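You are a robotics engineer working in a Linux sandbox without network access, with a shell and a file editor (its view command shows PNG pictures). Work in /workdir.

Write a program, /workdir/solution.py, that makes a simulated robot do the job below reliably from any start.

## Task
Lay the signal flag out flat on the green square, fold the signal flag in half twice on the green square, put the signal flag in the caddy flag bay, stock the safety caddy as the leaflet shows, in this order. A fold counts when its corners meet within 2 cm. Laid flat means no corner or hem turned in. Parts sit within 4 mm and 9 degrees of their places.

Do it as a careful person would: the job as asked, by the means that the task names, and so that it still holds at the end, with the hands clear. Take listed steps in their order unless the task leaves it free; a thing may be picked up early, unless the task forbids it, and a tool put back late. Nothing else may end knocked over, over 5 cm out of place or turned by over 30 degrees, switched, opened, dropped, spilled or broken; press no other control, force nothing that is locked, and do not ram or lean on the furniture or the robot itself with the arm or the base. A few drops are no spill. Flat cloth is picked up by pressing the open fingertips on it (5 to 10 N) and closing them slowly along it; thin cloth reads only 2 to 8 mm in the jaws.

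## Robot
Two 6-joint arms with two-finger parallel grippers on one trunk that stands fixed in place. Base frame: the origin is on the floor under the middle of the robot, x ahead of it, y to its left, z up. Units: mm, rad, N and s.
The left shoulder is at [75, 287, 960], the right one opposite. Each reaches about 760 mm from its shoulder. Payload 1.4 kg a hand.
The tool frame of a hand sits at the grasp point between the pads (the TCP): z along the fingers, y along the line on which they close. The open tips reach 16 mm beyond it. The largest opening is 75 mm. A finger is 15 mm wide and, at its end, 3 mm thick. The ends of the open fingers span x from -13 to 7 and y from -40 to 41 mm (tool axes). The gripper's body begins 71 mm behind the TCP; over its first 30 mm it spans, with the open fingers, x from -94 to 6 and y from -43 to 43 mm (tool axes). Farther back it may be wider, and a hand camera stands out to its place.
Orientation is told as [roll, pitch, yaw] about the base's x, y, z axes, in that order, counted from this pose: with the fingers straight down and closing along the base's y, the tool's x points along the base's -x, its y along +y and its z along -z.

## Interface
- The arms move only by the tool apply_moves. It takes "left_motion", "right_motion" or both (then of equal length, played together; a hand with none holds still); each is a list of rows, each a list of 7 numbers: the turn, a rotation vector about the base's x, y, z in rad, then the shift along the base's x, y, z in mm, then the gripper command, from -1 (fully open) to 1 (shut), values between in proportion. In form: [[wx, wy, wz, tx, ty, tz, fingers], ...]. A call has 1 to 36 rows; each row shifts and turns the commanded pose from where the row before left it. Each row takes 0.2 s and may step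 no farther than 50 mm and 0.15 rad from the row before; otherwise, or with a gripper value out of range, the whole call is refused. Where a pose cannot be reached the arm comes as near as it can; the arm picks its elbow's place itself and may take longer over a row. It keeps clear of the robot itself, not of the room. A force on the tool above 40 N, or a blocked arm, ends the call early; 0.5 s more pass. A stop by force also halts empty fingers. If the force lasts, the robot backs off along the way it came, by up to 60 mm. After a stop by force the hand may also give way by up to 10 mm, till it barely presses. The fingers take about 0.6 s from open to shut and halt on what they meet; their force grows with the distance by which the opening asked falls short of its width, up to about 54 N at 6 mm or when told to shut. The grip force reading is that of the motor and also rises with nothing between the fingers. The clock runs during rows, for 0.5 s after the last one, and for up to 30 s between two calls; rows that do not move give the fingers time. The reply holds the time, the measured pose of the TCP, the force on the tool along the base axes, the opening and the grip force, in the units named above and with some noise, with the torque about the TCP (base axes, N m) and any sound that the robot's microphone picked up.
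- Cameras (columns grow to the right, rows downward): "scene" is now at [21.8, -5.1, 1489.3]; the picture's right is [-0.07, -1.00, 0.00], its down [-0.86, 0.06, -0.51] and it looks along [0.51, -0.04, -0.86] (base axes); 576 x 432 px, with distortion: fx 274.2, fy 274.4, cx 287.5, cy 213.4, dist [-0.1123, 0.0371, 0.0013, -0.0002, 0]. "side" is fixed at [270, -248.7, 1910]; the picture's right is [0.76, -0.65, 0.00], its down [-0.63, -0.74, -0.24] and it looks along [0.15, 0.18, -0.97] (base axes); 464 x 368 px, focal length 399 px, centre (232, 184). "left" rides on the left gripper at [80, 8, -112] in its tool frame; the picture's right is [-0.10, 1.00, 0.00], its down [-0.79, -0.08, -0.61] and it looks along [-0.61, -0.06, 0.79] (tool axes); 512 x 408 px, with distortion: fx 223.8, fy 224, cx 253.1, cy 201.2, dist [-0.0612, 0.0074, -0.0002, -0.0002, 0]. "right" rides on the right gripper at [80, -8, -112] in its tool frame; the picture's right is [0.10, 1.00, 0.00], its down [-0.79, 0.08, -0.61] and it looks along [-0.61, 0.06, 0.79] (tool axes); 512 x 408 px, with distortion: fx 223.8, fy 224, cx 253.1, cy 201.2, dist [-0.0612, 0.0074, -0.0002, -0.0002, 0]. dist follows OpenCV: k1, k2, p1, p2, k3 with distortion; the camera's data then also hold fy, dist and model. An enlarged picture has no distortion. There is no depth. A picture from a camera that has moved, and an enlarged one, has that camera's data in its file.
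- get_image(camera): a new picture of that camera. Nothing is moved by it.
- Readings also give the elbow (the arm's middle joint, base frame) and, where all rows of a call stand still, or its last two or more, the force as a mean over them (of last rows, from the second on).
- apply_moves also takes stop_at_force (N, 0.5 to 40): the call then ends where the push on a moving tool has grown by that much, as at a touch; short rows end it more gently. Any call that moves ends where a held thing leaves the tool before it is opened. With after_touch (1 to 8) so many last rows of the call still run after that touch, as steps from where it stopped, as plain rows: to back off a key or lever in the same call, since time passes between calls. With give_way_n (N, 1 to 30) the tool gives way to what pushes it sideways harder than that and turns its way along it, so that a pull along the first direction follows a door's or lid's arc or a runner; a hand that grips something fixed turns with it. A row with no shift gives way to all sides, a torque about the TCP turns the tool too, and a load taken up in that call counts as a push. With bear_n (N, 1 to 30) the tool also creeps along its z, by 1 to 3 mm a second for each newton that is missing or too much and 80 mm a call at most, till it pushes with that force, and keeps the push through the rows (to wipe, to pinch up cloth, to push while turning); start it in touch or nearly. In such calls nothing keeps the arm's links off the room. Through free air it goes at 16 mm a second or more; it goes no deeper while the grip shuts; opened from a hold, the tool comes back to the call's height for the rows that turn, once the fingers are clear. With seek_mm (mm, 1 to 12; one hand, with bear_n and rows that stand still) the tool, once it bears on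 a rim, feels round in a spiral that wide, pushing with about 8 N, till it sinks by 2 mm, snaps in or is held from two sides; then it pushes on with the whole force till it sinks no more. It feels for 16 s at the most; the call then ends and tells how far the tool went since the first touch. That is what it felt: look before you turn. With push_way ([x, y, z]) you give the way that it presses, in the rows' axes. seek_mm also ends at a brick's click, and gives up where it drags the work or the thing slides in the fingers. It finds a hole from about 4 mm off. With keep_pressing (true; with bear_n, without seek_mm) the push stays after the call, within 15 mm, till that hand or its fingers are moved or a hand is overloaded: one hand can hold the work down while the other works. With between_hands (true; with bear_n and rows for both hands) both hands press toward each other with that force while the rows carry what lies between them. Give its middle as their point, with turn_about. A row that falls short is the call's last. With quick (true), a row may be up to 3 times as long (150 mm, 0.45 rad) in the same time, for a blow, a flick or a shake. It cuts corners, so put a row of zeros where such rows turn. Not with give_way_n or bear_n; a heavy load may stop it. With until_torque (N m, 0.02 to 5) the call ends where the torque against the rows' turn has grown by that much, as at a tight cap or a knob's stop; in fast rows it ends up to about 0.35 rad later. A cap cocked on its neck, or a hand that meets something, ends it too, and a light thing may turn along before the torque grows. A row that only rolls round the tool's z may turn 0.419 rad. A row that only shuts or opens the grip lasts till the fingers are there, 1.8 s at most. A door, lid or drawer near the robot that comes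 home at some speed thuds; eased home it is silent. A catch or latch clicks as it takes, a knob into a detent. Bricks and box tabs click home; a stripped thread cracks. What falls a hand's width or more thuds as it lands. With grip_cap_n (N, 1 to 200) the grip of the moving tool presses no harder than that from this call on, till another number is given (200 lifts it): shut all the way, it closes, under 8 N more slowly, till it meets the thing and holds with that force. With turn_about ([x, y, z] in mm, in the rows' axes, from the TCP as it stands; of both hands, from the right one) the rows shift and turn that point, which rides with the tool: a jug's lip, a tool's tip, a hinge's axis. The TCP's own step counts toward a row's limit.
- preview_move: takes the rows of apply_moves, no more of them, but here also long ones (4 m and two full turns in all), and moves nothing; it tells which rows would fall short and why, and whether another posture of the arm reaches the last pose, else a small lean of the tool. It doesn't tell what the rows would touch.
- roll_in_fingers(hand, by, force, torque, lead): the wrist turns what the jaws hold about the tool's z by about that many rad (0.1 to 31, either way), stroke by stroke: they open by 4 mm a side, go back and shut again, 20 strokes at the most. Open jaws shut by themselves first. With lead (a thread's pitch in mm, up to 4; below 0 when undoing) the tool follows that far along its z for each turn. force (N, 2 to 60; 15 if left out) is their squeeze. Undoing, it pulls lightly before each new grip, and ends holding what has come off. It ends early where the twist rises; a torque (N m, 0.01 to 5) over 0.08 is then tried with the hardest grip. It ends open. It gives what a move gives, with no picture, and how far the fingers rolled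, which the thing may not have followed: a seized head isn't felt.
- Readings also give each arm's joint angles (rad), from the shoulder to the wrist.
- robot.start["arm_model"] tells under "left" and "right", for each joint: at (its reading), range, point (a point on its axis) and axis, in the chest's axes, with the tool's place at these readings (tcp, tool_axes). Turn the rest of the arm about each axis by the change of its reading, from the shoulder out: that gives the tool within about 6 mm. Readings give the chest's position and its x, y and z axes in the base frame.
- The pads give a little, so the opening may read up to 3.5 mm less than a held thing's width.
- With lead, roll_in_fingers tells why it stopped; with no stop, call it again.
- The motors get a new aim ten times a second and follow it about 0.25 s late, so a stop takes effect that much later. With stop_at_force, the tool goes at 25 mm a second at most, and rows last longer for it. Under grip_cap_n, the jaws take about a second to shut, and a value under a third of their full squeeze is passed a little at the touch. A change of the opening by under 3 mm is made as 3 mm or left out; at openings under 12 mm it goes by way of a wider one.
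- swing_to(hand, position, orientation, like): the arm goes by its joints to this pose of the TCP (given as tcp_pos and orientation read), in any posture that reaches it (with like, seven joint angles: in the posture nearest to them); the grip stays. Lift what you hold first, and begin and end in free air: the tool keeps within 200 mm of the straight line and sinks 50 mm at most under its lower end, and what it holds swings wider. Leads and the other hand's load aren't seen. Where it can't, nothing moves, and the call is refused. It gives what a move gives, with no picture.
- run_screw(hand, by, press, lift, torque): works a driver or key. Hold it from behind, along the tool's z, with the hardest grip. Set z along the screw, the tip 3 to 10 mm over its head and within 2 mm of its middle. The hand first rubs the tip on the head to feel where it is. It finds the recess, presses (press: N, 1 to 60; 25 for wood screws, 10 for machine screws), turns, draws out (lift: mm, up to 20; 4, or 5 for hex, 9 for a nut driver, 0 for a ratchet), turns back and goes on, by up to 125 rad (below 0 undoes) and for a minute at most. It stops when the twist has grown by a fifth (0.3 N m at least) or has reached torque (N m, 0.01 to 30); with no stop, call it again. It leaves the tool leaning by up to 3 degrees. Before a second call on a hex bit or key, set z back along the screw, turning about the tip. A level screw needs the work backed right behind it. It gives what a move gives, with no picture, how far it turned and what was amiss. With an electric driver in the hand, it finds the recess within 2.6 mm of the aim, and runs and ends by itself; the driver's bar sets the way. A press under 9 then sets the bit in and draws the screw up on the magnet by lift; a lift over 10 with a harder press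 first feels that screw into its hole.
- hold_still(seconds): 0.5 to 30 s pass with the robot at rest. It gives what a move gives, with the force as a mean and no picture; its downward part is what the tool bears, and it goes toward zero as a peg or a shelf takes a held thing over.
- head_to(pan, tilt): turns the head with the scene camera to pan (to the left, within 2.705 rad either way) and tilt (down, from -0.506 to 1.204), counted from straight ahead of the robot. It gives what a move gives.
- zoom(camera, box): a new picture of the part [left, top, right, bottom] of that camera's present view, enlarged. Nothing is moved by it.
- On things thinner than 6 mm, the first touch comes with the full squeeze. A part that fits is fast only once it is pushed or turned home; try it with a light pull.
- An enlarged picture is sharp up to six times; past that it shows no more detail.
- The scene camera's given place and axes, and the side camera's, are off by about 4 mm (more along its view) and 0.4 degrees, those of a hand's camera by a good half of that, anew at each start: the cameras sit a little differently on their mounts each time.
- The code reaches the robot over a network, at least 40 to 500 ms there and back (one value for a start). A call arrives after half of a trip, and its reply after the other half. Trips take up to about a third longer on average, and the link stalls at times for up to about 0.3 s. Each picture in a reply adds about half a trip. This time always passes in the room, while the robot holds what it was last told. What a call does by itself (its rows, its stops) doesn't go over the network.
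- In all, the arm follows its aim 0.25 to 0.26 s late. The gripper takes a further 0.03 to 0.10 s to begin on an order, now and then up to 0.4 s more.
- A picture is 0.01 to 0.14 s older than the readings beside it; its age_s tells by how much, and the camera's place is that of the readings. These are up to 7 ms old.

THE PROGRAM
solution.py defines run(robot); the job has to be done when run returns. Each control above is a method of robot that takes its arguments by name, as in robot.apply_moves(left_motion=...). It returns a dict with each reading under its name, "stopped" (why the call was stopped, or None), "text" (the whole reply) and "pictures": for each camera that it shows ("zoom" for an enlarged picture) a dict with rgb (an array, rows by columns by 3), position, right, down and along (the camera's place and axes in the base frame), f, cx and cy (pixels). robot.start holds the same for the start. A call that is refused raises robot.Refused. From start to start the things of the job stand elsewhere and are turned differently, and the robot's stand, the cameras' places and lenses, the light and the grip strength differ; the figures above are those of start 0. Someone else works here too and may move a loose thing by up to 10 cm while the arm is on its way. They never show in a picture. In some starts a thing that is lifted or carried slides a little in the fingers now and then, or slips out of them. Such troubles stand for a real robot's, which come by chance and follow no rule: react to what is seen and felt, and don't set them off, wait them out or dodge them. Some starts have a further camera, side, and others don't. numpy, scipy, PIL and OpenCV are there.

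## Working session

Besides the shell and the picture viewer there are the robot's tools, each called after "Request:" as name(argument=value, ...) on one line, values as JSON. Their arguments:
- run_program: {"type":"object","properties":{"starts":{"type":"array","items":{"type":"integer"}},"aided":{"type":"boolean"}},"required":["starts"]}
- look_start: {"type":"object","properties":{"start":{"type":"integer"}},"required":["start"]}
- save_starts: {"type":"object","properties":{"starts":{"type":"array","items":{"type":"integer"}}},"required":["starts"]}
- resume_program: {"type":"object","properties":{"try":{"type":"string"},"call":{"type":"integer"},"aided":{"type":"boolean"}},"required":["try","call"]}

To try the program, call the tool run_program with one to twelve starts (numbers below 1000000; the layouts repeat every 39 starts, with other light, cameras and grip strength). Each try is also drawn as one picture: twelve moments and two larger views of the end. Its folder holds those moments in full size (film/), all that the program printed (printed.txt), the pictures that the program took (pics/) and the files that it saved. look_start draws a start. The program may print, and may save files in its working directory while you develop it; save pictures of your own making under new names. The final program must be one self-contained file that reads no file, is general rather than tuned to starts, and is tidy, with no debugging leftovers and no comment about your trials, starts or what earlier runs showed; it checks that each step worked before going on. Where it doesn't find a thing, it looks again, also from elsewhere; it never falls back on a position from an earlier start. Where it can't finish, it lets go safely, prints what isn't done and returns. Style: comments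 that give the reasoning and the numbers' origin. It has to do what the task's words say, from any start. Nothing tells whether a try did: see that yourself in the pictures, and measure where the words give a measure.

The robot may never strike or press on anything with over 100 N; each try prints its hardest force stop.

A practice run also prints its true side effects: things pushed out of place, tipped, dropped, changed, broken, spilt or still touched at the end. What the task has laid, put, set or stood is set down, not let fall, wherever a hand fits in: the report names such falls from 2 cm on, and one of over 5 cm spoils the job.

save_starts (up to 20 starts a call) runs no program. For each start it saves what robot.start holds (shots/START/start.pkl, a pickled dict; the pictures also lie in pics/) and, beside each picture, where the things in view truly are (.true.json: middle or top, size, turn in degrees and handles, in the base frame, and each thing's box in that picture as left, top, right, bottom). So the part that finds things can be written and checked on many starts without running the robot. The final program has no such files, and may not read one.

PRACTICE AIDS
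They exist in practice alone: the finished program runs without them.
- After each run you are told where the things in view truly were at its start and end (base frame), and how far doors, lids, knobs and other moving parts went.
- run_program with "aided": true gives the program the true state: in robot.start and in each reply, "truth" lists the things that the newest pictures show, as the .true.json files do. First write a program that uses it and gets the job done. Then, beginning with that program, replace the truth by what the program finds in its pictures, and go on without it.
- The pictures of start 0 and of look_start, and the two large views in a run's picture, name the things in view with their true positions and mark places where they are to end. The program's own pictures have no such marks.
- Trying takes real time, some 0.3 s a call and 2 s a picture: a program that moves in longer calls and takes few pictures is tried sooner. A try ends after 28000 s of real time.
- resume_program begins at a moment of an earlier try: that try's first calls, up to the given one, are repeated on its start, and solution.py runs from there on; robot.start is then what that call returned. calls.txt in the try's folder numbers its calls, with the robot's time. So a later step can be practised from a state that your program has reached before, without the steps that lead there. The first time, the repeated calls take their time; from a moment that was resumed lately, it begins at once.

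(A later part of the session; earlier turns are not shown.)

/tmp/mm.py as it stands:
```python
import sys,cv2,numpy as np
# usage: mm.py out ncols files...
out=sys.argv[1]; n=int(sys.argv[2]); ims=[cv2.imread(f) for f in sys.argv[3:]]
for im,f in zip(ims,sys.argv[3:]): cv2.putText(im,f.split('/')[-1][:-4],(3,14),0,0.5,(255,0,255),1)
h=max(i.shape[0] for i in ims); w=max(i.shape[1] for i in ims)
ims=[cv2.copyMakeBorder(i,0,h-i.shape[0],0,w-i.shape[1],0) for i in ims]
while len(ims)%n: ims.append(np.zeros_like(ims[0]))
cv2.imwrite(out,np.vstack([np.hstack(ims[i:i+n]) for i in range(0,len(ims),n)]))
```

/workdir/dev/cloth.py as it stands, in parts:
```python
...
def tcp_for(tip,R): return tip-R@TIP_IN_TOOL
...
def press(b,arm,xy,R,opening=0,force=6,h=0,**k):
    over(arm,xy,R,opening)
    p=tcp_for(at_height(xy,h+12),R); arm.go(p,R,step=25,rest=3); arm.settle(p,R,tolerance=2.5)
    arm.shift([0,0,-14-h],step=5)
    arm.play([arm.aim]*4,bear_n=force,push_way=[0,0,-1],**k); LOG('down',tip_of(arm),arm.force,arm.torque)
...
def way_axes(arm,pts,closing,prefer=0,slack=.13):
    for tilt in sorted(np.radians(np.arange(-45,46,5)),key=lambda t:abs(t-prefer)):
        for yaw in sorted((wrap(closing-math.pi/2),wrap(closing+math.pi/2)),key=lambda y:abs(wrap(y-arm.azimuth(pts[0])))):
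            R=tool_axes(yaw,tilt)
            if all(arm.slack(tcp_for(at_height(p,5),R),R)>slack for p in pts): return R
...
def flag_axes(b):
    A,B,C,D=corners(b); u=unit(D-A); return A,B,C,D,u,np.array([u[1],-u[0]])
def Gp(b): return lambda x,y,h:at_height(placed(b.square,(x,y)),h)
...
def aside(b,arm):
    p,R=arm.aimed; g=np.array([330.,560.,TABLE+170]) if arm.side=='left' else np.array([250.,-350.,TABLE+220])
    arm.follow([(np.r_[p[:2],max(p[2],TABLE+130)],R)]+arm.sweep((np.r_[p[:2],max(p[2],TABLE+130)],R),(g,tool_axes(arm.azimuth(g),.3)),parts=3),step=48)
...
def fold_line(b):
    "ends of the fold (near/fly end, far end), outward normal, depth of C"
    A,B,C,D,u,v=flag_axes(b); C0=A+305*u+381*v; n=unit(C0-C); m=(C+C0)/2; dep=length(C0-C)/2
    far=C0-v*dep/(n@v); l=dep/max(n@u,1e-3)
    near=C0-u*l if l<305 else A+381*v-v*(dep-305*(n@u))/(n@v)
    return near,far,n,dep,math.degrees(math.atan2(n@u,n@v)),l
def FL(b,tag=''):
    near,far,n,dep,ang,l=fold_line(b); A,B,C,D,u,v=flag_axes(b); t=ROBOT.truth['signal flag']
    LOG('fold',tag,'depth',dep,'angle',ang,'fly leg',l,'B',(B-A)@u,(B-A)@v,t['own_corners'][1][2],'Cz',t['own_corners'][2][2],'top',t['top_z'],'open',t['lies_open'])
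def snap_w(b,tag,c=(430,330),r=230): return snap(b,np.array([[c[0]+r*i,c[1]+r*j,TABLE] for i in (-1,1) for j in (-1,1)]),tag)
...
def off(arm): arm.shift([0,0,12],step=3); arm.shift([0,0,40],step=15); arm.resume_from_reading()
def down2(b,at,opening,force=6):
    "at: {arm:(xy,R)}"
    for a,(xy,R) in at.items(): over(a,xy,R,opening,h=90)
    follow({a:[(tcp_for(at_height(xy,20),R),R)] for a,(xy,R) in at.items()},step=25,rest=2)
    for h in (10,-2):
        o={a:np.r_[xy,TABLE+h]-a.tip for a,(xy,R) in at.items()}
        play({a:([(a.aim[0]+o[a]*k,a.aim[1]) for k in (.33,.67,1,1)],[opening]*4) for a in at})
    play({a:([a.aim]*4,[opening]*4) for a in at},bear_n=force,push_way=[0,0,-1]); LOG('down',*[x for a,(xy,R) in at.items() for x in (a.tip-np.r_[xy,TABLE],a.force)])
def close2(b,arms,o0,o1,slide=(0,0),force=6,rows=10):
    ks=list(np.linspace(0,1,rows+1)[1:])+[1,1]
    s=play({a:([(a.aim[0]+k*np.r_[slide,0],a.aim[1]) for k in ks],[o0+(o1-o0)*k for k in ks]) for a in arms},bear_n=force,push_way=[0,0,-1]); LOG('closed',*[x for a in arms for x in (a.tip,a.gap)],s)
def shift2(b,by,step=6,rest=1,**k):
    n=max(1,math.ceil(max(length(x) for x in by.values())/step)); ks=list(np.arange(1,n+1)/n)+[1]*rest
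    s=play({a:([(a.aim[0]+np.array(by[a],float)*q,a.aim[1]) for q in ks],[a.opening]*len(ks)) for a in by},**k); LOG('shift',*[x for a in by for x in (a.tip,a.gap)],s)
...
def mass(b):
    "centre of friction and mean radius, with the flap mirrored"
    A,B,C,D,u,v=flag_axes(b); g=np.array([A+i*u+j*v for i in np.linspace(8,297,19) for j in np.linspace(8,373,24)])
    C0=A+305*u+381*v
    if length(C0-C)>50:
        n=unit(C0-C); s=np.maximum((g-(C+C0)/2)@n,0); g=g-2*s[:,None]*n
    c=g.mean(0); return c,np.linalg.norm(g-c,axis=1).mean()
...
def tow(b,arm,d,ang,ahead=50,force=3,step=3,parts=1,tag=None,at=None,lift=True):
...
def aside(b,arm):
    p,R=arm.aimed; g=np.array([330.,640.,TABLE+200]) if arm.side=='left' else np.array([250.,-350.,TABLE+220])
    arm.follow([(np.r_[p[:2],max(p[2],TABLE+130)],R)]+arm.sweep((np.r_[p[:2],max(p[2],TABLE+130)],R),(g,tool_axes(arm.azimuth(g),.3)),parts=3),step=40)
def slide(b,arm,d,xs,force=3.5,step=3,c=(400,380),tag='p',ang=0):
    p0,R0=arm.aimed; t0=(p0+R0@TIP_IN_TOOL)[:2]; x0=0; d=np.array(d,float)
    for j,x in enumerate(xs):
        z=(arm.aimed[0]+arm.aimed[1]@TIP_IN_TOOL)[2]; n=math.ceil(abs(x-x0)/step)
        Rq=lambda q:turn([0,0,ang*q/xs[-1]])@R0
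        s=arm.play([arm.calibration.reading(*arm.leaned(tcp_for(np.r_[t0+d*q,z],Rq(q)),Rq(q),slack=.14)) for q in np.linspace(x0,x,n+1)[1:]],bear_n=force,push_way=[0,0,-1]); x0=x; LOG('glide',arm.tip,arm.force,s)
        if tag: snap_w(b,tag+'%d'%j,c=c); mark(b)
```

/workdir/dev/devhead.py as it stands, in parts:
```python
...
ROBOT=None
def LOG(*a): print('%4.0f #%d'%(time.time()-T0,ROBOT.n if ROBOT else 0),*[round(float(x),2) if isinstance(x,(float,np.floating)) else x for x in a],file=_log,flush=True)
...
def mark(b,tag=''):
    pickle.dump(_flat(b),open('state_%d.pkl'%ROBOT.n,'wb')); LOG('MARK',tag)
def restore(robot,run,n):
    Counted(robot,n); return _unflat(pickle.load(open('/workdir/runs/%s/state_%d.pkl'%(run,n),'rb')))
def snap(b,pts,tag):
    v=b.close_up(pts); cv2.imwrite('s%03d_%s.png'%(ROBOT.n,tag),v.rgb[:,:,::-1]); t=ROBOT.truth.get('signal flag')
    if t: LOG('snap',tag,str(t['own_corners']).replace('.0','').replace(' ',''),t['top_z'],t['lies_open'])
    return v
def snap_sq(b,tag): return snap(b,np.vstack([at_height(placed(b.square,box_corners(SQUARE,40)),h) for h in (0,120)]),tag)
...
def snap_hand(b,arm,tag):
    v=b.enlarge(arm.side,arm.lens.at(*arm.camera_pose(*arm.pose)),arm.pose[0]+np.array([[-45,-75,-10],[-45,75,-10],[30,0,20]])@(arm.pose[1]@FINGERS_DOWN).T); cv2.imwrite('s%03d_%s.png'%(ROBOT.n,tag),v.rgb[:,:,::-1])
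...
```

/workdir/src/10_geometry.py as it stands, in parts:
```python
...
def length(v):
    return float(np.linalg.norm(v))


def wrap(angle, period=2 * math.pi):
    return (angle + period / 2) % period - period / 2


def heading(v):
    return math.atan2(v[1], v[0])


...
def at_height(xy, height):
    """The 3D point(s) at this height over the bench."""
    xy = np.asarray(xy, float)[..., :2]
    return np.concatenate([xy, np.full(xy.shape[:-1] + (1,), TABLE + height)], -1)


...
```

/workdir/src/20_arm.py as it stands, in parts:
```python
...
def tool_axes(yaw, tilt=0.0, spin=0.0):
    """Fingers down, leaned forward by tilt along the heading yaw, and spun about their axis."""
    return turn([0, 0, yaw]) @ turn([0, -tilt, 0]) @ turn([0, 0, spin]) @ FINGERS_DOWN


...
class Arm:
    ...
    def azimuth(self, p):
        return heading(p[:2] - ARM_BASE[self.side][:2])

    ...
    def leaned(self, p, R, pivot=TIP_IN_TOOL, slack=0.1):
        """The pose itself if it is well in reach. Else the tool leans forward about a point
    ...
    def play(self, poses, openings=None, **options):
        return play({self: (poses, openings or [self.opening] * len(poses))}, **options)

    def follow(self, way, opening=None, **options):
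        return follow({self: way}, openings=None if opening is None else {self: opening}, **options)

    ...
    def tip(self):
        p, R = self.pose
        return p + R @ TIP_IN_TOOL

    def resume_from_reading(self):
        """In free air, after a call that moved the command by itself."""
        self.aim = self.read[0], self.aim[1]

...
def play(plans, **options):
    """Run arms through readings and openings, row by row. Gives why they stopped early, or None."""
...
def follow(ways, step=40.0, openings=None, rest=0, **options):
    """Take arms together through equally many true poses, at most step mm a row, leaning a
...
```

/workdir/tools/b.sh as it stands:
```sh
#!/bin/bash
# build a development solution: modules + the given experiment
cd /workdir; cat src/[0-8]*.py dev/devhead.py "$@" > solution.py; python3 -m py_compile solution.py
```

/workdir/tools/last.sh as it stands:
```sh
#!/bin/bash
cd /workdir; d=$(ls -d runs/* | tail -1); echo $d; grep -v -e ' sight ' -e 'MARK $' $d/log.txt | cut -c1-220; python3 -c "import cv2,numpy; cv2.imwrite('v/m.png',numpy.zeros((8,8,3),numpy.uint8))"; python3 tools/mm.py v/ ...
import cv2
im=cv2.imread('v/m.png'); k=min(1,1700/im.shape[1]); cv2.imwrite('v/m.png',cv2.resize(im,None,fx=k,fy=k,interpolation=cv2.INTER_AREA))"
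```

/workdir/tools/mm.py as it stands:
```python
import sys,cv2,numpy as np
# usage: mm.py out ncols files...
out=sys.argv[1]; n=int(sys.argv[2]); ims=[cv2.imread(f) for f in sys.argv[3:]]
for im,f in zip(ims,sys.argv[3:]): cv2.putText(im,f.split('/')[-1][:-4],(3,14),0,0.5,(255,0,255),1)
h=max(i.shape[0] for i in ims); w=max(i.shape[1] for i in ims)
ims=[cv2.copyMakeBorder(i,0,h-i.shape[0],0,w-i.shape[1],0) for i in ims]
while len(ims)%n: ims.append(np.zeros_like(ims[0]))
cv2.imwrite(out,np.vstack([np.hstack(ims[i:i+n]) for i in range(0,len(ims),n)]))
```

View /workdir/v/m.png

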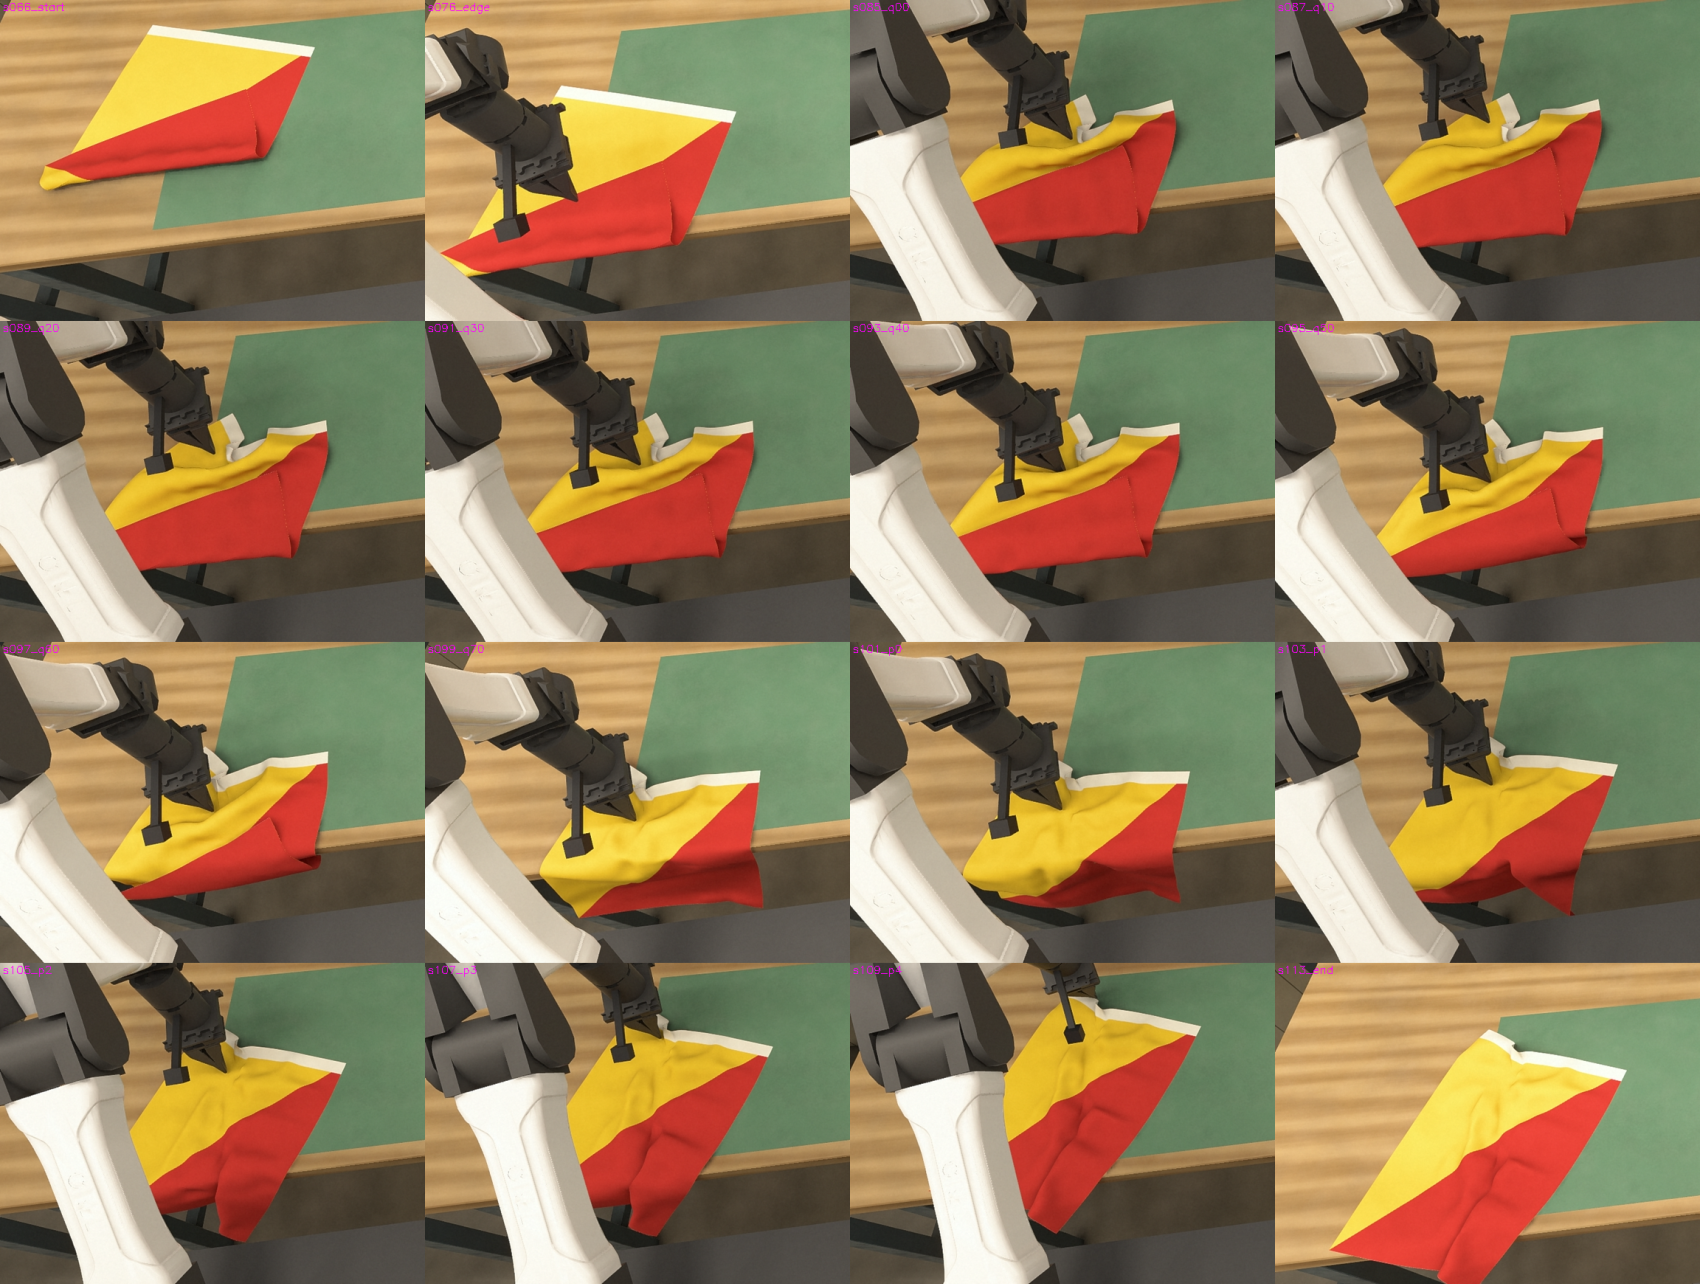

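```bash
cd /workdir; sed -n 14,22p runs/073_start0/trace.txt | cut -c1-330; cat > dev/e62.py <<'E'
def run(robot):
    b=restore(robot,'057_start0',192); L,R=b.left,b.right; G=Gp(b); snap_sq(b,'start'); xe=G(0,0,0)[0]-217; FL(b)
    c,r=mass(b); tow(b,L,np.array([xe+290,230])-c,0,tag='m'); mark(b,'moved')
    n=fold_line(b)[2]; tow(b,L,[-50,175],wrap(math.pi-heading(n)),parts=2); snap_w(b,'turned',c=(480,380)); FL(b); LOG(math.degrees(heading(fold_line(b)[2]))); mark(b,'t')
    near,far,n,dep,ang,l=fold_line(b); c,r=mass(b); xf=(near[0]+far[0])/2; LOG(near,far,c)
    tow(b,L,[xe-10-xf,0],wrap(math.pi-heading(n)),ahead=25); snap_w(b,'edge'); mark(b,'edge')
    near,far,n,dep,ang,l=fold_line(b); c,r=mass(b); xf=(near[0]+far[0])/2; A,B,C,D,u,v=flag_axes(b); LOG(near,far,c)
    a=c+[55,0]; R0=tool_axes(L.azimuth(a)); press(b,L,a,R0,0,3)
    for j in range(9):
        d=(45 if j==0 else 12); slide(b,L,[-1,0],(d,),tag='q%d'%j)
        if ROBOT.truth['signal flag']['own_corners'][2][2]<660: break
    mark(b,'dropped')
    slide(b,L,[1,0],(30,70,130,200))
    off(L); aside(b,L); snap_w(b,'end',c=(480,380)); mark(b,'e')
E
tools/b.sh dev/cloth.py dev/e62.py
```

```text
81 175.8 left 3 {} [519.6, 419.5, 779.9] [0.033, 0.058, 0.272] [-0.6, 0.2, 0.4] [0.0, -0.02, -0.05] 0.0 42.1 None []
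82 177.2 left 3 {} [508.3, 416.4, 761.0] [0.035, 0.115, 0.272] [0.9, 0.3, -1.6] [0.0, 0.02, 0.02] 0.0 41.9 None []
83 178.7 left 4 {'bear_n': 3, 'push_way': [0, 0, -1]} [516.5, 418.5, 760.7] [0.033, 0.075, 0.272] [0.6, 0.8, 4.0] [-0.05, -0.03, -0.01] 0.0 41.0 None []
84 184.1 left 20 {'bear_n': 3.5, 'push_way': [0, 0, -1]} [447.5, 414.3, 793.8] [0.03, 0.109, 0.288] [-0.9, -0.7, -0.3] [0.02, 0.04, 0.03] 0.0 41.5 stopped in row 20 (left hand): the arm was blocked; the commanded pose is now the measured one []
86 186.2 left 5 {'bear_n': 3.5, 'push_way': [0, 0, -1]} [431.0, 412.6, 786.0] [0.03, 0.119, 0.297] [3.0, 1.7, -1.2] [0.0, 0.02, -0.02] 0.0 41.5 None []
88 188.4 left 5 {'bear_n': 3.5, 'push_way': [0, 0, -1]} [416.9, 412.9, 778.4] [0.03, 0.117, 0.297] [3.0, 0.3, -1.3] [-0.02, 0.01, -0.03] 0.0 41.9 None []
90 190.6 left 5 {'bear_n': 3.5, 'push_way': [0, 0, -1]} [401.0, 412.9, 770.7] [0.028, 0.117, 0.297] [3.3, 0.0, -1.8] [0.0, -0.02, 0.07] 0.0 41.6 None []
92 192.8 left 5 {'bear_n': 3.5, 'push_way': [0, 0, -1]} [387.0, 413.1, 763.6] [0.028, 0.115, 0.297] [3.2, 0.3, -1.2] [-0.02, -0.02, 0.0] 0.0 41.3 None []
94 195.0 left 5 {'bear_n': 3.5, 'push_way': [0, 0, -1]} [375.4, 413.3, 758.9] [0.026, 0.103, 0.3] [3.7, -0.7, 6.6] [0.03, -0.07, 0.05] 0.0 41.6 None []
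```

Request:
resume_program(try="057_start0", call=192, aided=true)

```text
start 0: the program ran to its end; ended at 501 s after 54 calls; force stops 0; side effects: none; picture: runs/074_start0/film.png
truly, at the start (base frame, mm): signal flag middle [485.0, 176.0, 743.0], its own corners [[326.0, 320.0, 740.0], [334.0, 25.0, 740.0], [550.0, 239.0, 741.0], [629.0, 351.0, 740.0]], 74% lying open; green square top [485.0, 215.0, 740.0], turned -90.0 degrees; caddy flag bay top [437.0, -135.0, 744.0], turned -90.0 degrees; signal horn middle [485.0, -342.0, 804.0], turned 43.0 degrees; flashlight middle [572.0, -547.0, 797.0], turned 57.0 degrees; spare plug tube middle [487.0, -420.0, 790.0], turned -137.0 degrees; shear pin tube middle [365.0, -455.0, 775.0], turned -53.0 degrees; large bung middle [425.0, -474.0, 782.0], turned 18.0 degrees; medium bung middle [553.0, -440.0, 776.0], turned -125.0 degrees; small bung middle [420.0, -359.0, 770.0], turned -109.0 degrees; patch tub middle [360.0, -324.0, 778.0], turned -177.0 degrees; safety caddy middle [500.0, -135.0, 760.0], turned -90.0 degrees
truly, at the end (base frame, mm): signal flag middle [525.0, 419.0, 741.0], its own corners [[715.0, 568.0, 740.0], [337.0, 566.0, 740.0], [332.0, 277.0, 740.0], [710.0, 263.0, 740.0]], 100% lying open; green square top [485.0, 215.0, 740.0], turned -90.0 degrees; caddy flag bay top [437.0, -135.0, 744.0], turned -90.0 degrees; signal horn middle [485.0, -342.0, 804.0], turned 43.0 degrees; flashlight middle [572.0, -547.0, 797.0], turned 57.0 degrees; spare plug tube middle [487.0, -420.0, 790.0], turned -137.0 degrees; shear pin tube middle [365.0, -455.0, 775.0], turned -53.0 degrees; large bung middle [425.0, -474.0, 782.0], turned 18.0 degrees; medium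 bung middle [553.0, -440.0, 776.0], turned -125.0 degrees; small bung middle [420.0, -359.0, 770.0], turned -109.0 degrees; patch tub middle [360.0, -324.0, 778.0], turned -177.0 degrees
```

```bash
cd /workdir; tools/last.sh 4
```

```text
runs/074_start0
   1 #193 snap start [[300,421,740],[332,172,740],[631,218,741],[603,460,740]] 760.0 0.84
   1 #193 fold  depth 68.72 angle 1.09 fly leg 3600.08 B -0.05 251.05 740.0 Cz 741.0 top 760.0 open 0.84
   1 #193 tow [466.92 264.85] 122.23 contact [ 46.15 -19.24] from [513.07 245.61] via [555.32 228.2 ] to [597.58 210.8 ]
   9 #198 down [513.01 247.22 736.38] [-1.37  0.37  1.99] [0.06 0.02 0.02]
  28 #199 glide [595.01 214.32 739.77] [-4.1  2.   6.1] None
  29 #200 snap m0 [[351,400,740],[386,151,740],[685,202,741],[653,442,740]] 760.0 0.84
  34 #202 MARK moved
  34 #202 tow [520.64 246.42] 121.97 contact [-96.97 -92.97] from [423.67 153.45] via [321.49 336.16] to [394.76 532.27]
  45 #209 down [424.18 153.39 736.68] [-0.08  0.38  3.53] [ 0.02 -0.02 -0.02]
 110 #212 glide [318.48 330.   736.58] [-1.7 -3.   3.9] None
 170 #215 glide [390.07 530.54 735.54] [-2.9 -2.9  3.5] None
 177 #218 snap turned [[659,579,740],[410,572,740],[428,270,741],[668,274,740]] 757.0 0.83
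 177 #218 fold  depth 70.51 angle 1.2 fly leg 3372.92 B -0.35 249.1 740.0 Cz 741.0 top 757.0 open 0.83
 177 #218 -176.64
 177 #218 MARK t
 177 #218 [332.75 570.66] [350.65 266.12] [476.6  423.74]
 177 #218 tow [476.6  423.74] 121.85 contact [-24.71 -10.38] from [451.89 413.36] via [406.45 413.43] to [361.03 414.83]
 186 #223 down [452.25 414.26 735.32] [-1.36 -0.25  1.98] [ 0.02  0.04 -0.01]
 215 #224 glide [361.46 413.32 736.33] [3.4 0.5 4.6] None
 223 #227 snap edge [[580,564,740],[331,573,740],[331,270,741],[570,259,740]] 757.0 0.83
 223 #227 MARK edge
 223 #227 [254.07 574.73] [253.05 269.66] [388.29 419.15]
 233 #232 down [442.49 418.83 735.41] [-0.69  0.2   2.1 ] [-0.01 -0.03 -0.02]
 249 #233 glide [401.34 417.44 735.94] [ 3.7 -0.2  5.3] None
 250 #234 snap q00 [[538,563,740],[275,564,626],[224,300,649],[532,258,740]] 747.0 0.74
 250 #234 MARK dropped
 258 #235 glide [423.26 417.88 735.54] [-3.6 -1.4  5.5] None
 259 #236 snap p0 [[556,566,740],[257,565,646],[255,273,640],[551,260,740]] 745.0 0.81
 271 #237 glide [463.09 419.27 735.4 ] [-5.5  0.2  5.3] None
 273 #238 snap p1 [[594,567,740],[258,564,681],[258,277,677],[589,262,740]] 747.0 0.92
 289 #239 glide [519.86 419.38 737.15] [-4.5 -0.1  2.3] None
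 291 #240 snap p2 [[652,566,740],[273,569,740],[264,281,739],[642,261,740]] 752.0 1.0
 304 #241 glide [595.46 421.28 739.  ] [1.  1.4 8. ] None
 306 #242 snap p3 [[715,568,740],[336,566,740],[331,277,740],[710,263,740]] 752.0 1.0
 313 #246 snap end [[715,568,740],[337,566,740],[332,277,740],[710,263,740]] 751.0 1.0
 313 #246 MARK e
```

View /workdir/v/m.png

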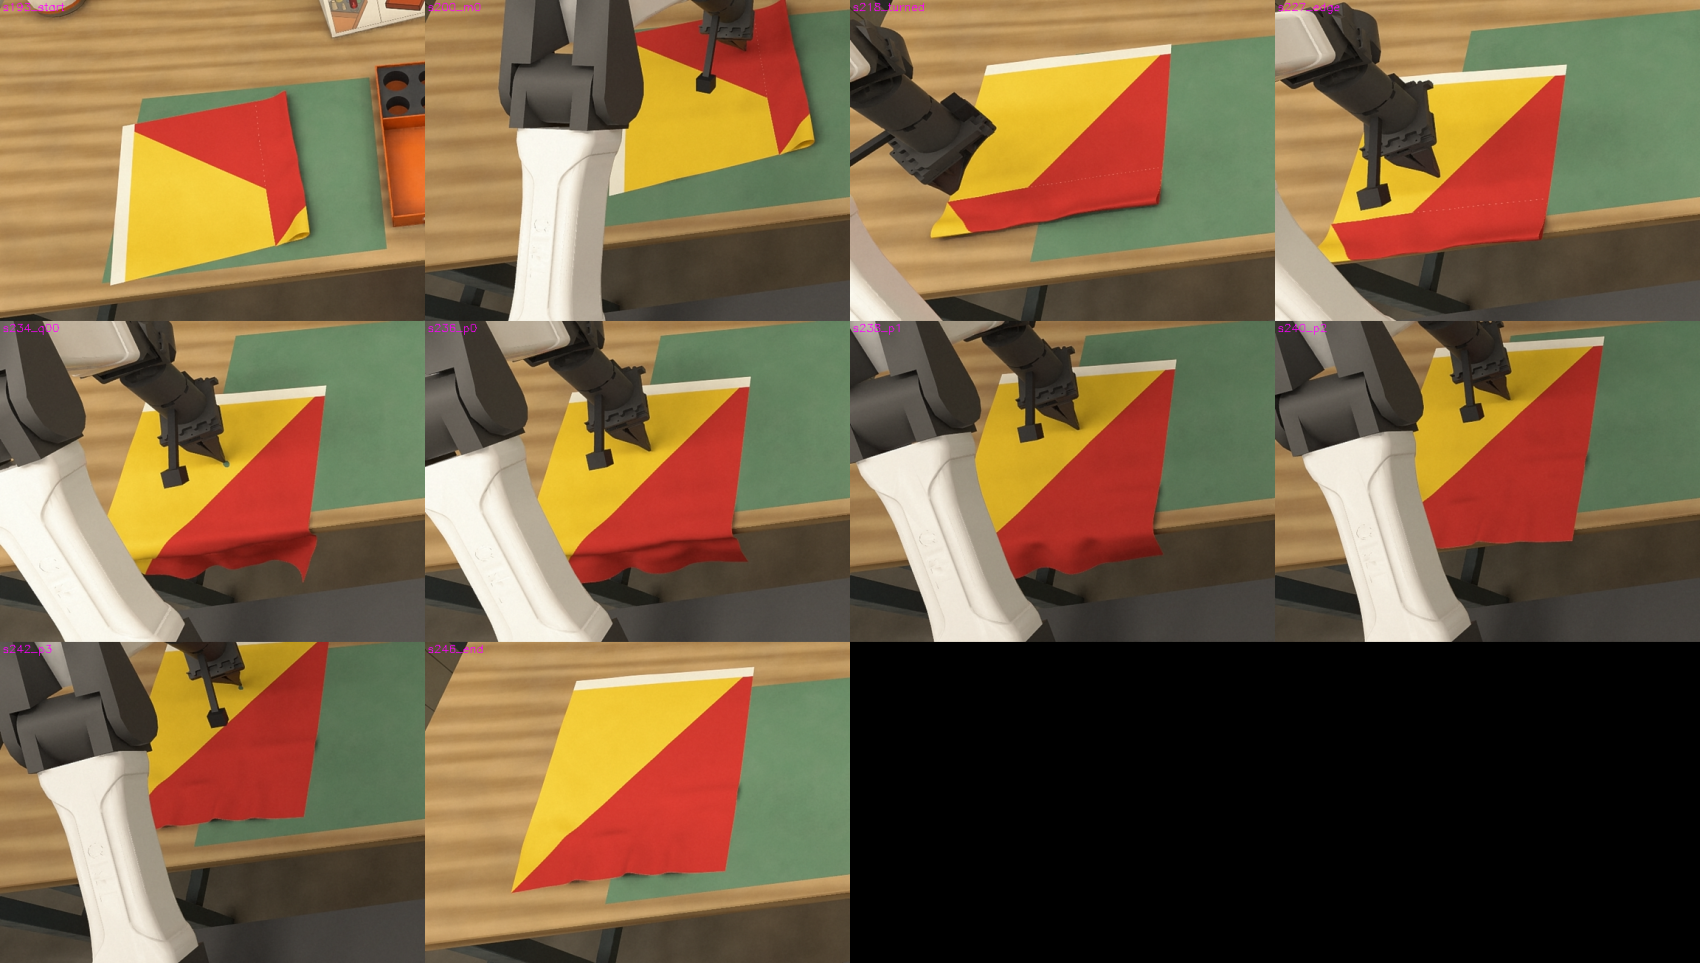

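```bash
cd /workdir; grep -l "stroke1" dev/e*.py; cat runs/057_start0/log.txt | grep -e stroke -e fold | cut -c1-200; ls runs/057_start0 | grep -v png | head -30; cat > dev/e63.py <<'E'
def run(robot):
    b=restore(robot,'074_start0',246); L,R=b.left,b.right; G=Gp(b); snap_w(b,'start',c=(480,380)); xe=G(0,0,0)[0]-217
    goal=G(-15,-10,0)[:2]
    c,r=mass(b); u=flag_axes(b)[4]; tow(b,L,goal-c,-heading(u),parts=2); aside(b,L); snap_sq(b,'placed'); mark(b,'p')
    c,r=mass(b); u=flag_axes(b)[4]; LOG(c-goal,math.degrees(heading(u)))
E
tools/b.sh dev/cloth.py dev/e63.py
```

```text
dev/e47.py
dev/e48.py
dev/e49.py
dev/e53.py
 191 #140 stroke [471.82 207.57] [488.41  83.68] [6.75 3.2  1.4  2.2 ]
 216 #148 stroke [540.77 220.13] [557.35  96.24] [6.05 4.58 0.46 3.36]
 246 #156 stroke [402.77 195.87] [419.35  71.97] [7.03 1.28 2.13 2.62]
 274 #164 stroke [473.14 202.68] [490.13  78.84] [7.02 2.21 2.38 1.12]
 305 #172 stroke [542.07 215.28] [559.06  91.44] [7.53 2.49 1.74 2.8 ]
 330 #180 stroke [404.79 185.88] [421.78  62.04] [7.17 1.39 2.4  2.39]
 355 #188 stroke [474.2  194.95] [491.19  71.11] [8.75 1.54 1.33 2.33]
calls.txt
film
log.txt
pics
printed.txt
solution.py
state_142.pkl
state_150.pkl
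state_158.pkl
state_166.pkl
state_174.pkl
state_182.pkl
state_190.pkl
state_192.pkl
trace.txt
```

Request:
resume_program(try="074_start0", call=246, aided=true)

```text
start 0: the program ran to its end; ended at 553 s after 14 calls; force stops 0; side effects: none; picture: runs/075_start0/film.png
truly, at the start (base frame, mm): signal flag middle [485.0, 176.0, 743.0], its own corners [[326.0, 320.0, 740.0], [334.0, 25.0, 740.0], [550.0, 239.0, 741.0], [629.0, 351.0, 740.0]], 74% lying open; green square top [485.0, 215.0, 740.0], turned -90.0 degrees; caddy flag bay top [437.0, -135.0, 744.0], turned -90.0 degrees; signal horn middle [485.0, -342.0, 804.0], turned 43.0 degrees; flashlight middle [572.0, -547.0, 797.0], turned 57.0 degrees; spare plug tube middle [487.0, -420.0, 790.0], turned -137.0 degrees; shear pin tube middle [365.0, -455.0, 775.0], turned -53.0 degrees; large bung middle [425.0, -474.0, 782.0], turned 18.0 degrees; medium bung middle [553.0, -440.0, 776.0], turned -125.0 degrees; small bung middle [420.0, -359.0, 770.0], turned -109.0 degrees; patch tub middle [360.0, -324.0, 778.0], turned -177.0 degrees; safety caddy middle [500.0, -135.0, 760.0], turned -90.0 degrees
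truly, at the end (base frame, mm): signal flag middle [469.0, 204.0, 741.0], its own corners [[325.0, 398.0, 740.0], [314.0, 24.0, 740.0], [605.0, 7.0, 740.0], [629.0, 385.0, 740.0]], 100% lying open; green square top [485.0, 215.0, 740.0], turned -90.0 degrees; caddy flag bay top [437.0, -135.0, 744.0], turned -90.0 degrees; signal horn middle [485.0, -342.0, 804.0], turned 43.0 degrees; flashlight middle [572.0, -547.0, 797.0], turned 57.0 degrees; spare plug tube middle [487.0, -420.0, 790.0], turned -137.0 degrees; shear pin tube middle [365.0, -455.0, 775.0], turned -53.0 degrees; large bung middle [425.0, -474.0, 782.0], turned 18.0 degrees; medium bung middle [553.0, -440.0, 776.0], turned -125.0 degrees; small bung middle [420.0, -359.0, 770.0], turned -109.0 degrees; patch tub middle [360.0, -324.0, 778.0], turned -177.0 degrees
```

```bash
cd /workdir; tools/last.sh 2
```

```text
runs/075_start0
 260 #247 snap start [[715,568,740],[337,566,740],[332,277,740],[710,263,740]] 751.0 1.0
 260 #247 tow [513.74 421.15] 131.59 contact [-101.13   69.12] from [412.61 490.27] via [323.73 301.46] to [395.19 105.4 ]
 267 #252 down [412.02 489.52 735.17] [-0.59 -0.19  2.54] [-0.04 -0.07  0.01]
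 307 #254 glide [321.78 305.64 736.27] [0.3 2.3 6.5] None
 340 #256 glide [391.8  104.98 736.93] [-1.6  3.   4.1] None
 347 #260 snap placed [[325,398,740],[314,24,740],[605,7,740],[629,385,740]] 753.0 1.0
 347 #260 MARK p
 347 #260 [-0.75 -3.85] -1.97
```

View /workdir/v/m.png

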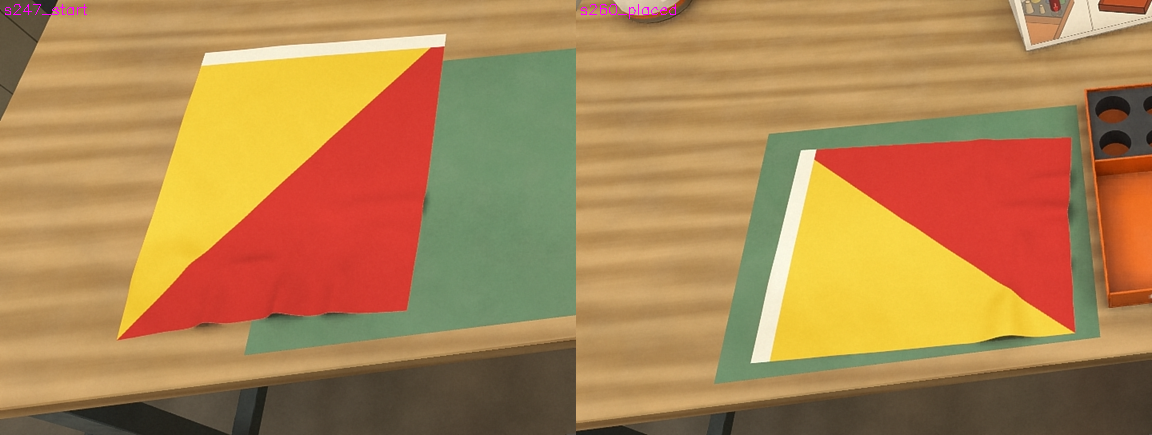

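```bash
cd /workdir; cat >> dev/cloth.py <<'E'
def snap_f(b,tag):
    G=Gp(b); return snap(b,[G(-200,240,0),G(200,-230,120),G(200,230,120),G(-200,-230,0)],tag)
def carry2(b,tips,axes,step=8,**k):
    "tips: {arm:[p...]}, axes: {arm:R}; the command keeps a constant offset"
    s=follow({a:[a.leaned(tcp_for(np.array(p),axes[a]),axes[a],slack=.13) for p in tips[a]] for a in tips},step=step,**k); LOG('carry',*[x for a in tips for x in (a.tip,a.gap)],s)
def open2(b,arms,o,rows=8,by=(0,0,0)):
    ks=list(np.arange(1,rows+1)/rows)+[1]
    s=play({a:([(a.aim[0]+k*np.array(by,float),a.aim[1]) for k in ks],[o*k for k in ks]) for a in arms}); LOG('opened',*[x for a in arms for x in (a.tip,a.gap)],s)
def GAPS(b):
    P=np.array(ROBOT.truth['signal flag']['own_corners']); LOG('AD',P[0]-P[3],round(length(P[0]-P[3])),'BC',P[1]-P[2],round(length(P[1]-P[2])))
E
cat > dev/e64.py <<'E'
def run(robot):
    b=restore(robot,'075_start0',260); L,R=b.left,b.right; G=Gp(b); snap_f(b,'start')
    A,B,C,D,u,v=flag_axes(b); o=44
    pl=A+(o/2+8)*u+16*v; pr=B+(o/2+8)*u-16*v
    ax={L:tool_axes(-math.pi/2+heading(u)),R:tool_axes(math.pi/2+heading(u))}
    down2(b,{L:(pl,ax[L]),R:(pr,ax[R])},o,6); snap_hand(b,L,'l'); snap_hand(b,R,'r')
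    close2(b,(L,R),o,19,slide=u*12,rows=6); play({a:([(a.aim[0]+np.r_[u*9,0],a.aim[1])],[0]) for a in (L,R)}); LOG(L.gap,R.gap)
    snap_hand(b,L,'l'); snap_hand(b,R,'r')
    shift2(b,{a:np.r_[u*5,22] for a in (L,R)},step=4)
    for a in (L,R): a.resume_from_reading()
    snap_f(b,'up'); mark(b,'up')
    s0={a:a.tip[:2] for a in (L,R)}; e={L:D+16*v-8*u,R:C-16*v-8*u}
    P=lambda a,k,h:at_height(s0[a]+(e[a]-s0[a])*k,h)
    for j,pts in enumerate(([(.2,60),(.4,95)],[(.6,100),(.8,65)],[(.92,35),(1,14)])):
        carry2(b,{a:[P(a,k,h) for k,h in pts] for a in (L,R)},ax); snap_f(b,'c%d'%j); mark(b)
    snap_hand(b,L,'l'); snap_hand(b,R,'r')
    open2(b,(L,R),40); shift2(b,{a:[-15,0,70] for a in (L,R)},step=10)
    aside(b,L); aside(b,R); snap_f(b,'end'); GAPS(b); mark(b,'e')
E
tools/b.sh dev/cloth.py dev/e64.py
```

```text
(no output)
```

Request:
resume_program(try="075_start0", call=260, aided=true)

```text
start 0: the program ran to its end; ended at 608 s after 28 calls; force stops 0; side effects: none; picture: runs/076_start0/film.png
truly, at the start (base frame, mm): signal flag middle [485.0, 176.0, 743.0], its own corners [[326.0, 320.0, 740.0], [334.0, 25.0, 740.0], [550.0, 239.0, 741.0], [629.0, 351.0, 740.0]], 74% lying open; green square top [485.0, 215.0, 740.0], turned -90.0 degrees; caddy flag bay top [437.0, -135.0, 744.0], turned -90.0 degrees; signal horn middle [485.0, -342.0, 804.0], turned 43.0 degrees; flashlight middle [572.0, -547.0, 797.0], turned 57.0 degrees; spare plug tube middle [487.0, -420.0, 790.0], turned -137.0 degrees; shear pin tube middle [365.0, -455.0, 775.0], turned -53.0 degrees; large bung middle [425.0, -474.0, 782.0], turned 18.0 degrees; medium bung middle [553.0, -440.0, 776.0], turned -125.0 degrees; small bung middle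 [420.0, -359.0, 770.0], turned -109.0 degrees; patch tub middle [360.0, -324.0, 778.0], turned -177.0 degrees; safety caddy middle [500.0, -135.0, 760.0], turned -90.0 degrees
truly, at the end (base frame, mm): signal flag middle [567.0, 197.0, 743.0], its own corners [[607.0, 379.0, 742.0], [579.0, 10.0, 741.0], [605.0, 4.0, 740.0], [630.0, 383.0, 740.0]], 42% lying open; green square top [485.0, 215.0, 740.0], turned -90.0 degrees; caddy flag bay top [437.0, -135.0, 744.0], turned -90.0 degrees; signal horn middle [485.0, -342.0, 804.0], turned 43.0 degrees; flashlight middle [572.0, -547.0, 797.0], turned 57.0 degrees; spare plug tube middle [487.0, -420.0, 790.0], turned -137.0 degrees; shear pin tube middle [365.0, -455.0, 775.0], turned -53.0 degrees; large bung middle [425.0, -474.0, 782.0], turned 18.0 degrees; medium bung middle [553.0, -440.0, 776.0], turned -125.0 degrees; small bung middle [420.0, -359.0, 770.0], turned -109.0 degrees; patch tub middle [360.0, -324.0, 778.0], turned -177.0 degrees; safety caddy middle [500.0, -135.0, 760.0], turned -90.0 degrees
```

```bash
cd /workdir; tools/last.sh 4
```

```text
runs/076_start0
 121 #261 snap start [[325,398,740],[314,24,740],[605,7,740],[629,385,740]] 753.0 1.0
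 135 #267 down [ 0.21  0.97 -5.2 ] [-0.5  -1.6   9.12] [-0.65 -0.67 -1.8 ] [-0.73  1.59  6.73]
 143 #270 closed [355.68 384.36 735.4 ] 18.4 [350.08  37.56 737.74] 19.0 None
 148 #271 1.8 1.9
 164 #274 shift [374.27 383.32 754.77] 1.8 [365.86  40.34 751.71] 1.9 None
 166 #275 snap up [[376,398,753],[367,26,743],[600,6,740],[627,384,740]] 773.0 0.84
 166 #275 MARK up
 183 #276 carry [470.27 379.51 837.88] 1.8 [456.19  36.41 838.94] 1.9 None
 184 #277 snap c0 [[475,391,838],[457,22,829],[599,6,740],[629,383,740]] 858.0 0.54
 198 #278 carry [561.26 372.44 807.35] 1.8 [544.02  28.87 809.83] 1.9 None
 199 #279 snap c1 [[565,383,806],[546,16,800],[602,5,740],[628,383,740]] 829.0 0.45
 212 #280 carry [609.92 369.44 758.73] 1.8 [587.92  25.74 757.32] 1.9 None
 214 #281 snap c2 [[615,379,758],[585,12,752],[605,4,740],[630,383,740]] 777.0 0.42
 227 #284 opened [612.51 370.1  757.85] 40.0 [589.14  24.72 752.4 ] 39.8 None
 237 #285 shift [597.73 369.75 822.5 ] 40.0 [577.57  26.52 823.82] 39.8 None
 251 #288 snap end [[607,379,742],[579,10,741],[605,4,740],[630,383,740]] 761.0 0.42
 251 #288 AD [-23.  -4.   2.] 23 BC [-26.   6.   1.] 27
 251 #288 MARK e
```

View /workdir/v/m.png

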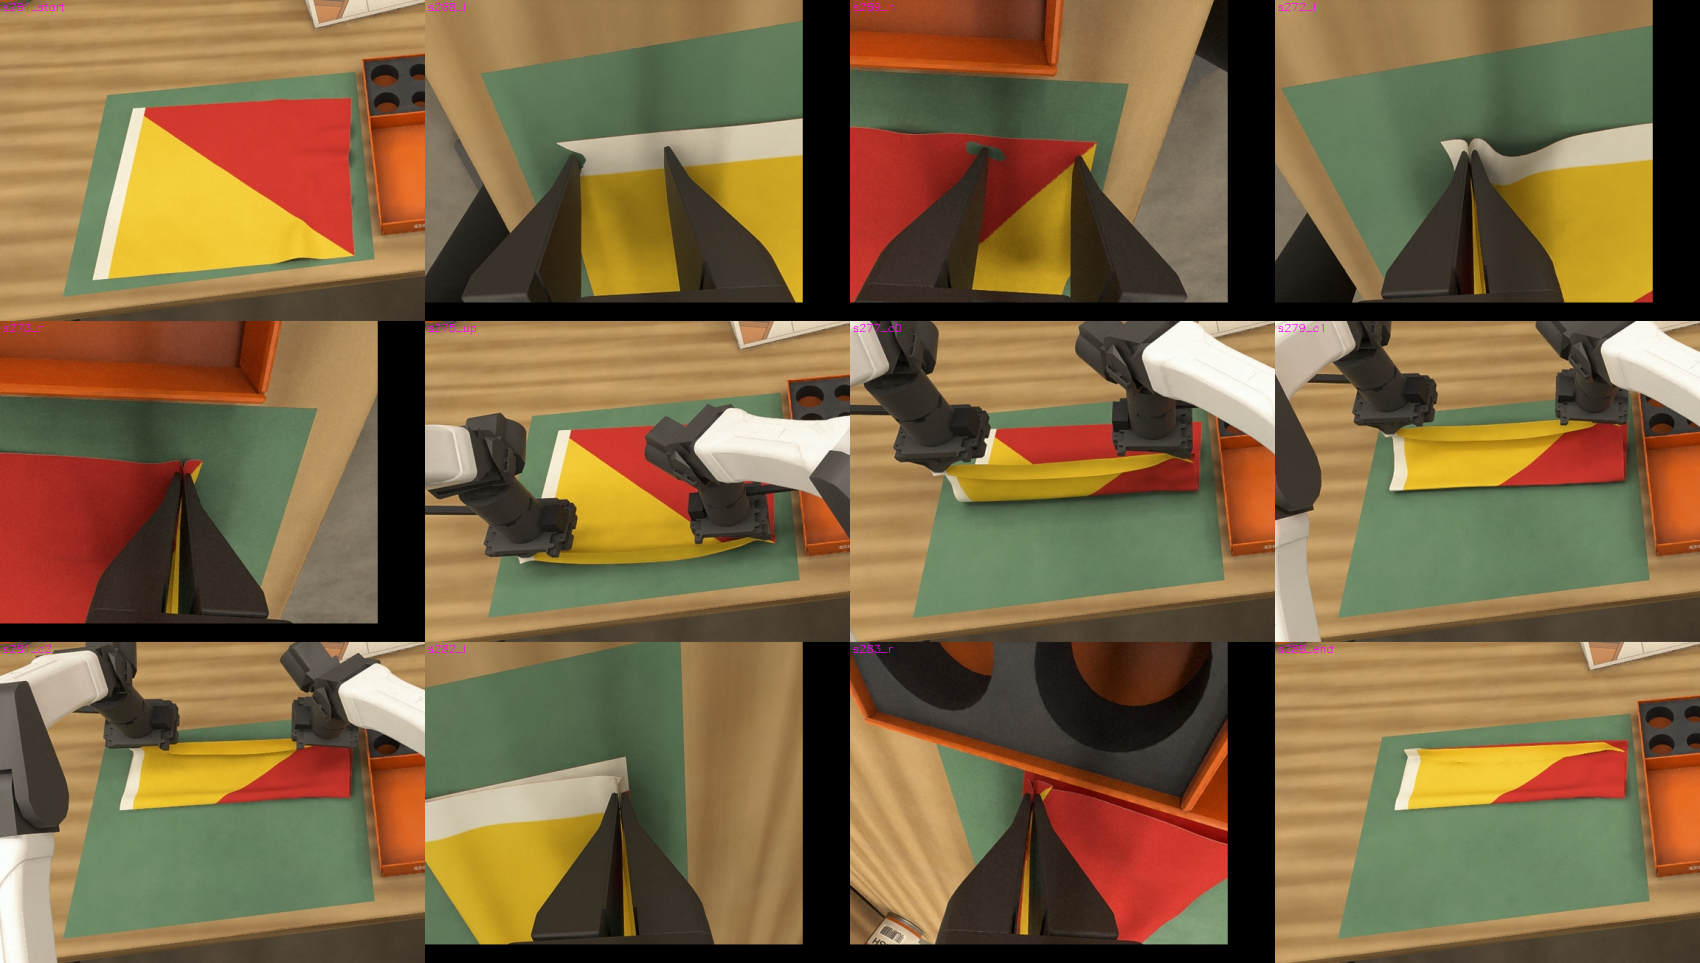

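```bash
cd /workdir; cat > dev/e65.py <<'E'
def run(robot):
    b=restore(robot,'075_start0',260); L,R=b.left,b.right; G=Gp(b); snap_f(b,'start')
    A,B,C,D,u,v=flag_axes(b); o=44
    pl=(A+D)/2+20*v; pr=(B+C)/2-20*v
    ax={L:tool_axes(-math.pi/2+heading(u)),R:tool_axes(math.pi/2+heading(u))}
    ax[R]=way_axes(R,[pr],heading(u)); LOG(ax[R])
    down2(b,{L:(pl,ax[L]),R:(pr,ax[R])},o,6)
    close2(b,(L,R),o,19,rows=6); play({a:([a.aim],[0]) for a in (L,R)}); LOG(L.gap,R.gap)
    snap_hand(b,L,'l'); snap_hand(b,R,'r')
    shift2(b,{a:[0,0,22] for a in (L,R)},step=4)
    for a in (L,R): a.resume_from_reading()
    snap_f(b,'up'); mark(b,'up')
    s0={L:pl,R:pr}
    P=lambda a,k,h:at_height(s0[a]+u*k,h)
    for j,pts in enumerate(([(0,80)],[(20,150)],[(0,135),(-30,105)],[(-70,60)],[(-110,25),(-130,8)])):
        carry2(b,{a:[P(a,k,h) for k,h in pts] for a in (L,R)},ax); snap_f(b,'c%d'%j); mark(b)
    snap_hand(b,L,'l'); snap_hand(b,R,'r')
    open2(b,(L,R),40); shift2(b,{a:[0,0,70] for a in (L,R)},step=10)
    aside(b,L); aside(b,R); snap_f(b,'end'); GAPS(b); mark(b,'e')
E
tools/b.sh dev/cloth.py dev/e65.py
```

```text
(no output)
```

Request:
resume_program(try="075_start0", call=260, aided=true)

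```text
start 0: the program ran to its end; ended at 629 s after 30 calls; force stops 0; side effects: none; picture: runs/077_start0/film.png
truly, at the start (base frame, mm): signal flag middle [485.0, 176.0, 743.0], its own corners [[326.0, 320.0, 740.0], [334.0, 25.0, 740.0], [550.0, 239.0, 741.0], [629.0, 351.0, 740.0]], 74% lying open; green square top [485.0, 215.0, 740.0], turned -90.0 degrees; caddy flag bay top [437.0, -135.0, 744.0], turned -90.0 degrees; signal horn middle [485.0, -342.0, 804.0], turned 43.0 degrees; flashlight middle [572.0, -547.0, 797.0], turned 57.0 degrees; spare plug tube middle [487.0, -420.0, 790.0], turned -137.0 degrees; shear pin tube middle [365.0, -455.0, 775.0], turned -53.0 degrees; large bung middle [425.0, -474.0, 782.0], turned 18.0 degrees; medium bung middle [553.0, -440.0, 776.0], turned -125.0 degrees; small bung middle [420.0, -359.0, 770.0], turned -109.0 degrees; patch tub middle [360.0, -324.0, 778.0], turned -177.0 degrees; safety caddy middle [500.0, -135.0, 760.0], turned -90.0 degrees
truly, at the end (base frame, mm): signal flag middle [436.0, 254.0, 753.0], its own corners [[401.0, 401.0, 740.0], [345.0, 108.0, 740.0], [595.0, 121.0, 740.0], [464.0, 382.0, 764.0]], 46% lying open; green square top [485.0, 215.0, 740.0], turned -90.0 degrees; caddy flag bay top [437.0, -135.0, 744.0], turned -90.0 degrees; signal horn middle [485.0, -342.0, 804.0], turned 43.0 degrees; flashlight middle [572.0, -547.0, 797.0], turned 57.0 degrees; spare plug tube middle [487.0, -420.0, 790.0], turned -137.0 degrees; shear pin tube middle [365.0, -455.0, 775.0], turned -53.0 degrees; large bung middle [425.0, -474.0, 782.0], turned 18.0 degrees; medium bung middle [553.0, -440.0, 776.0], turned -125.0 degrees; small bung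 middle [420.0, -359.0, 770.0], turned -109.0 degrees; patch tub middle [360.0, -324.0, 778.0], turned -177.0 degrees; safety caddy middle [500.0, -135.0, 760.0], turned -90.0 degrees
```

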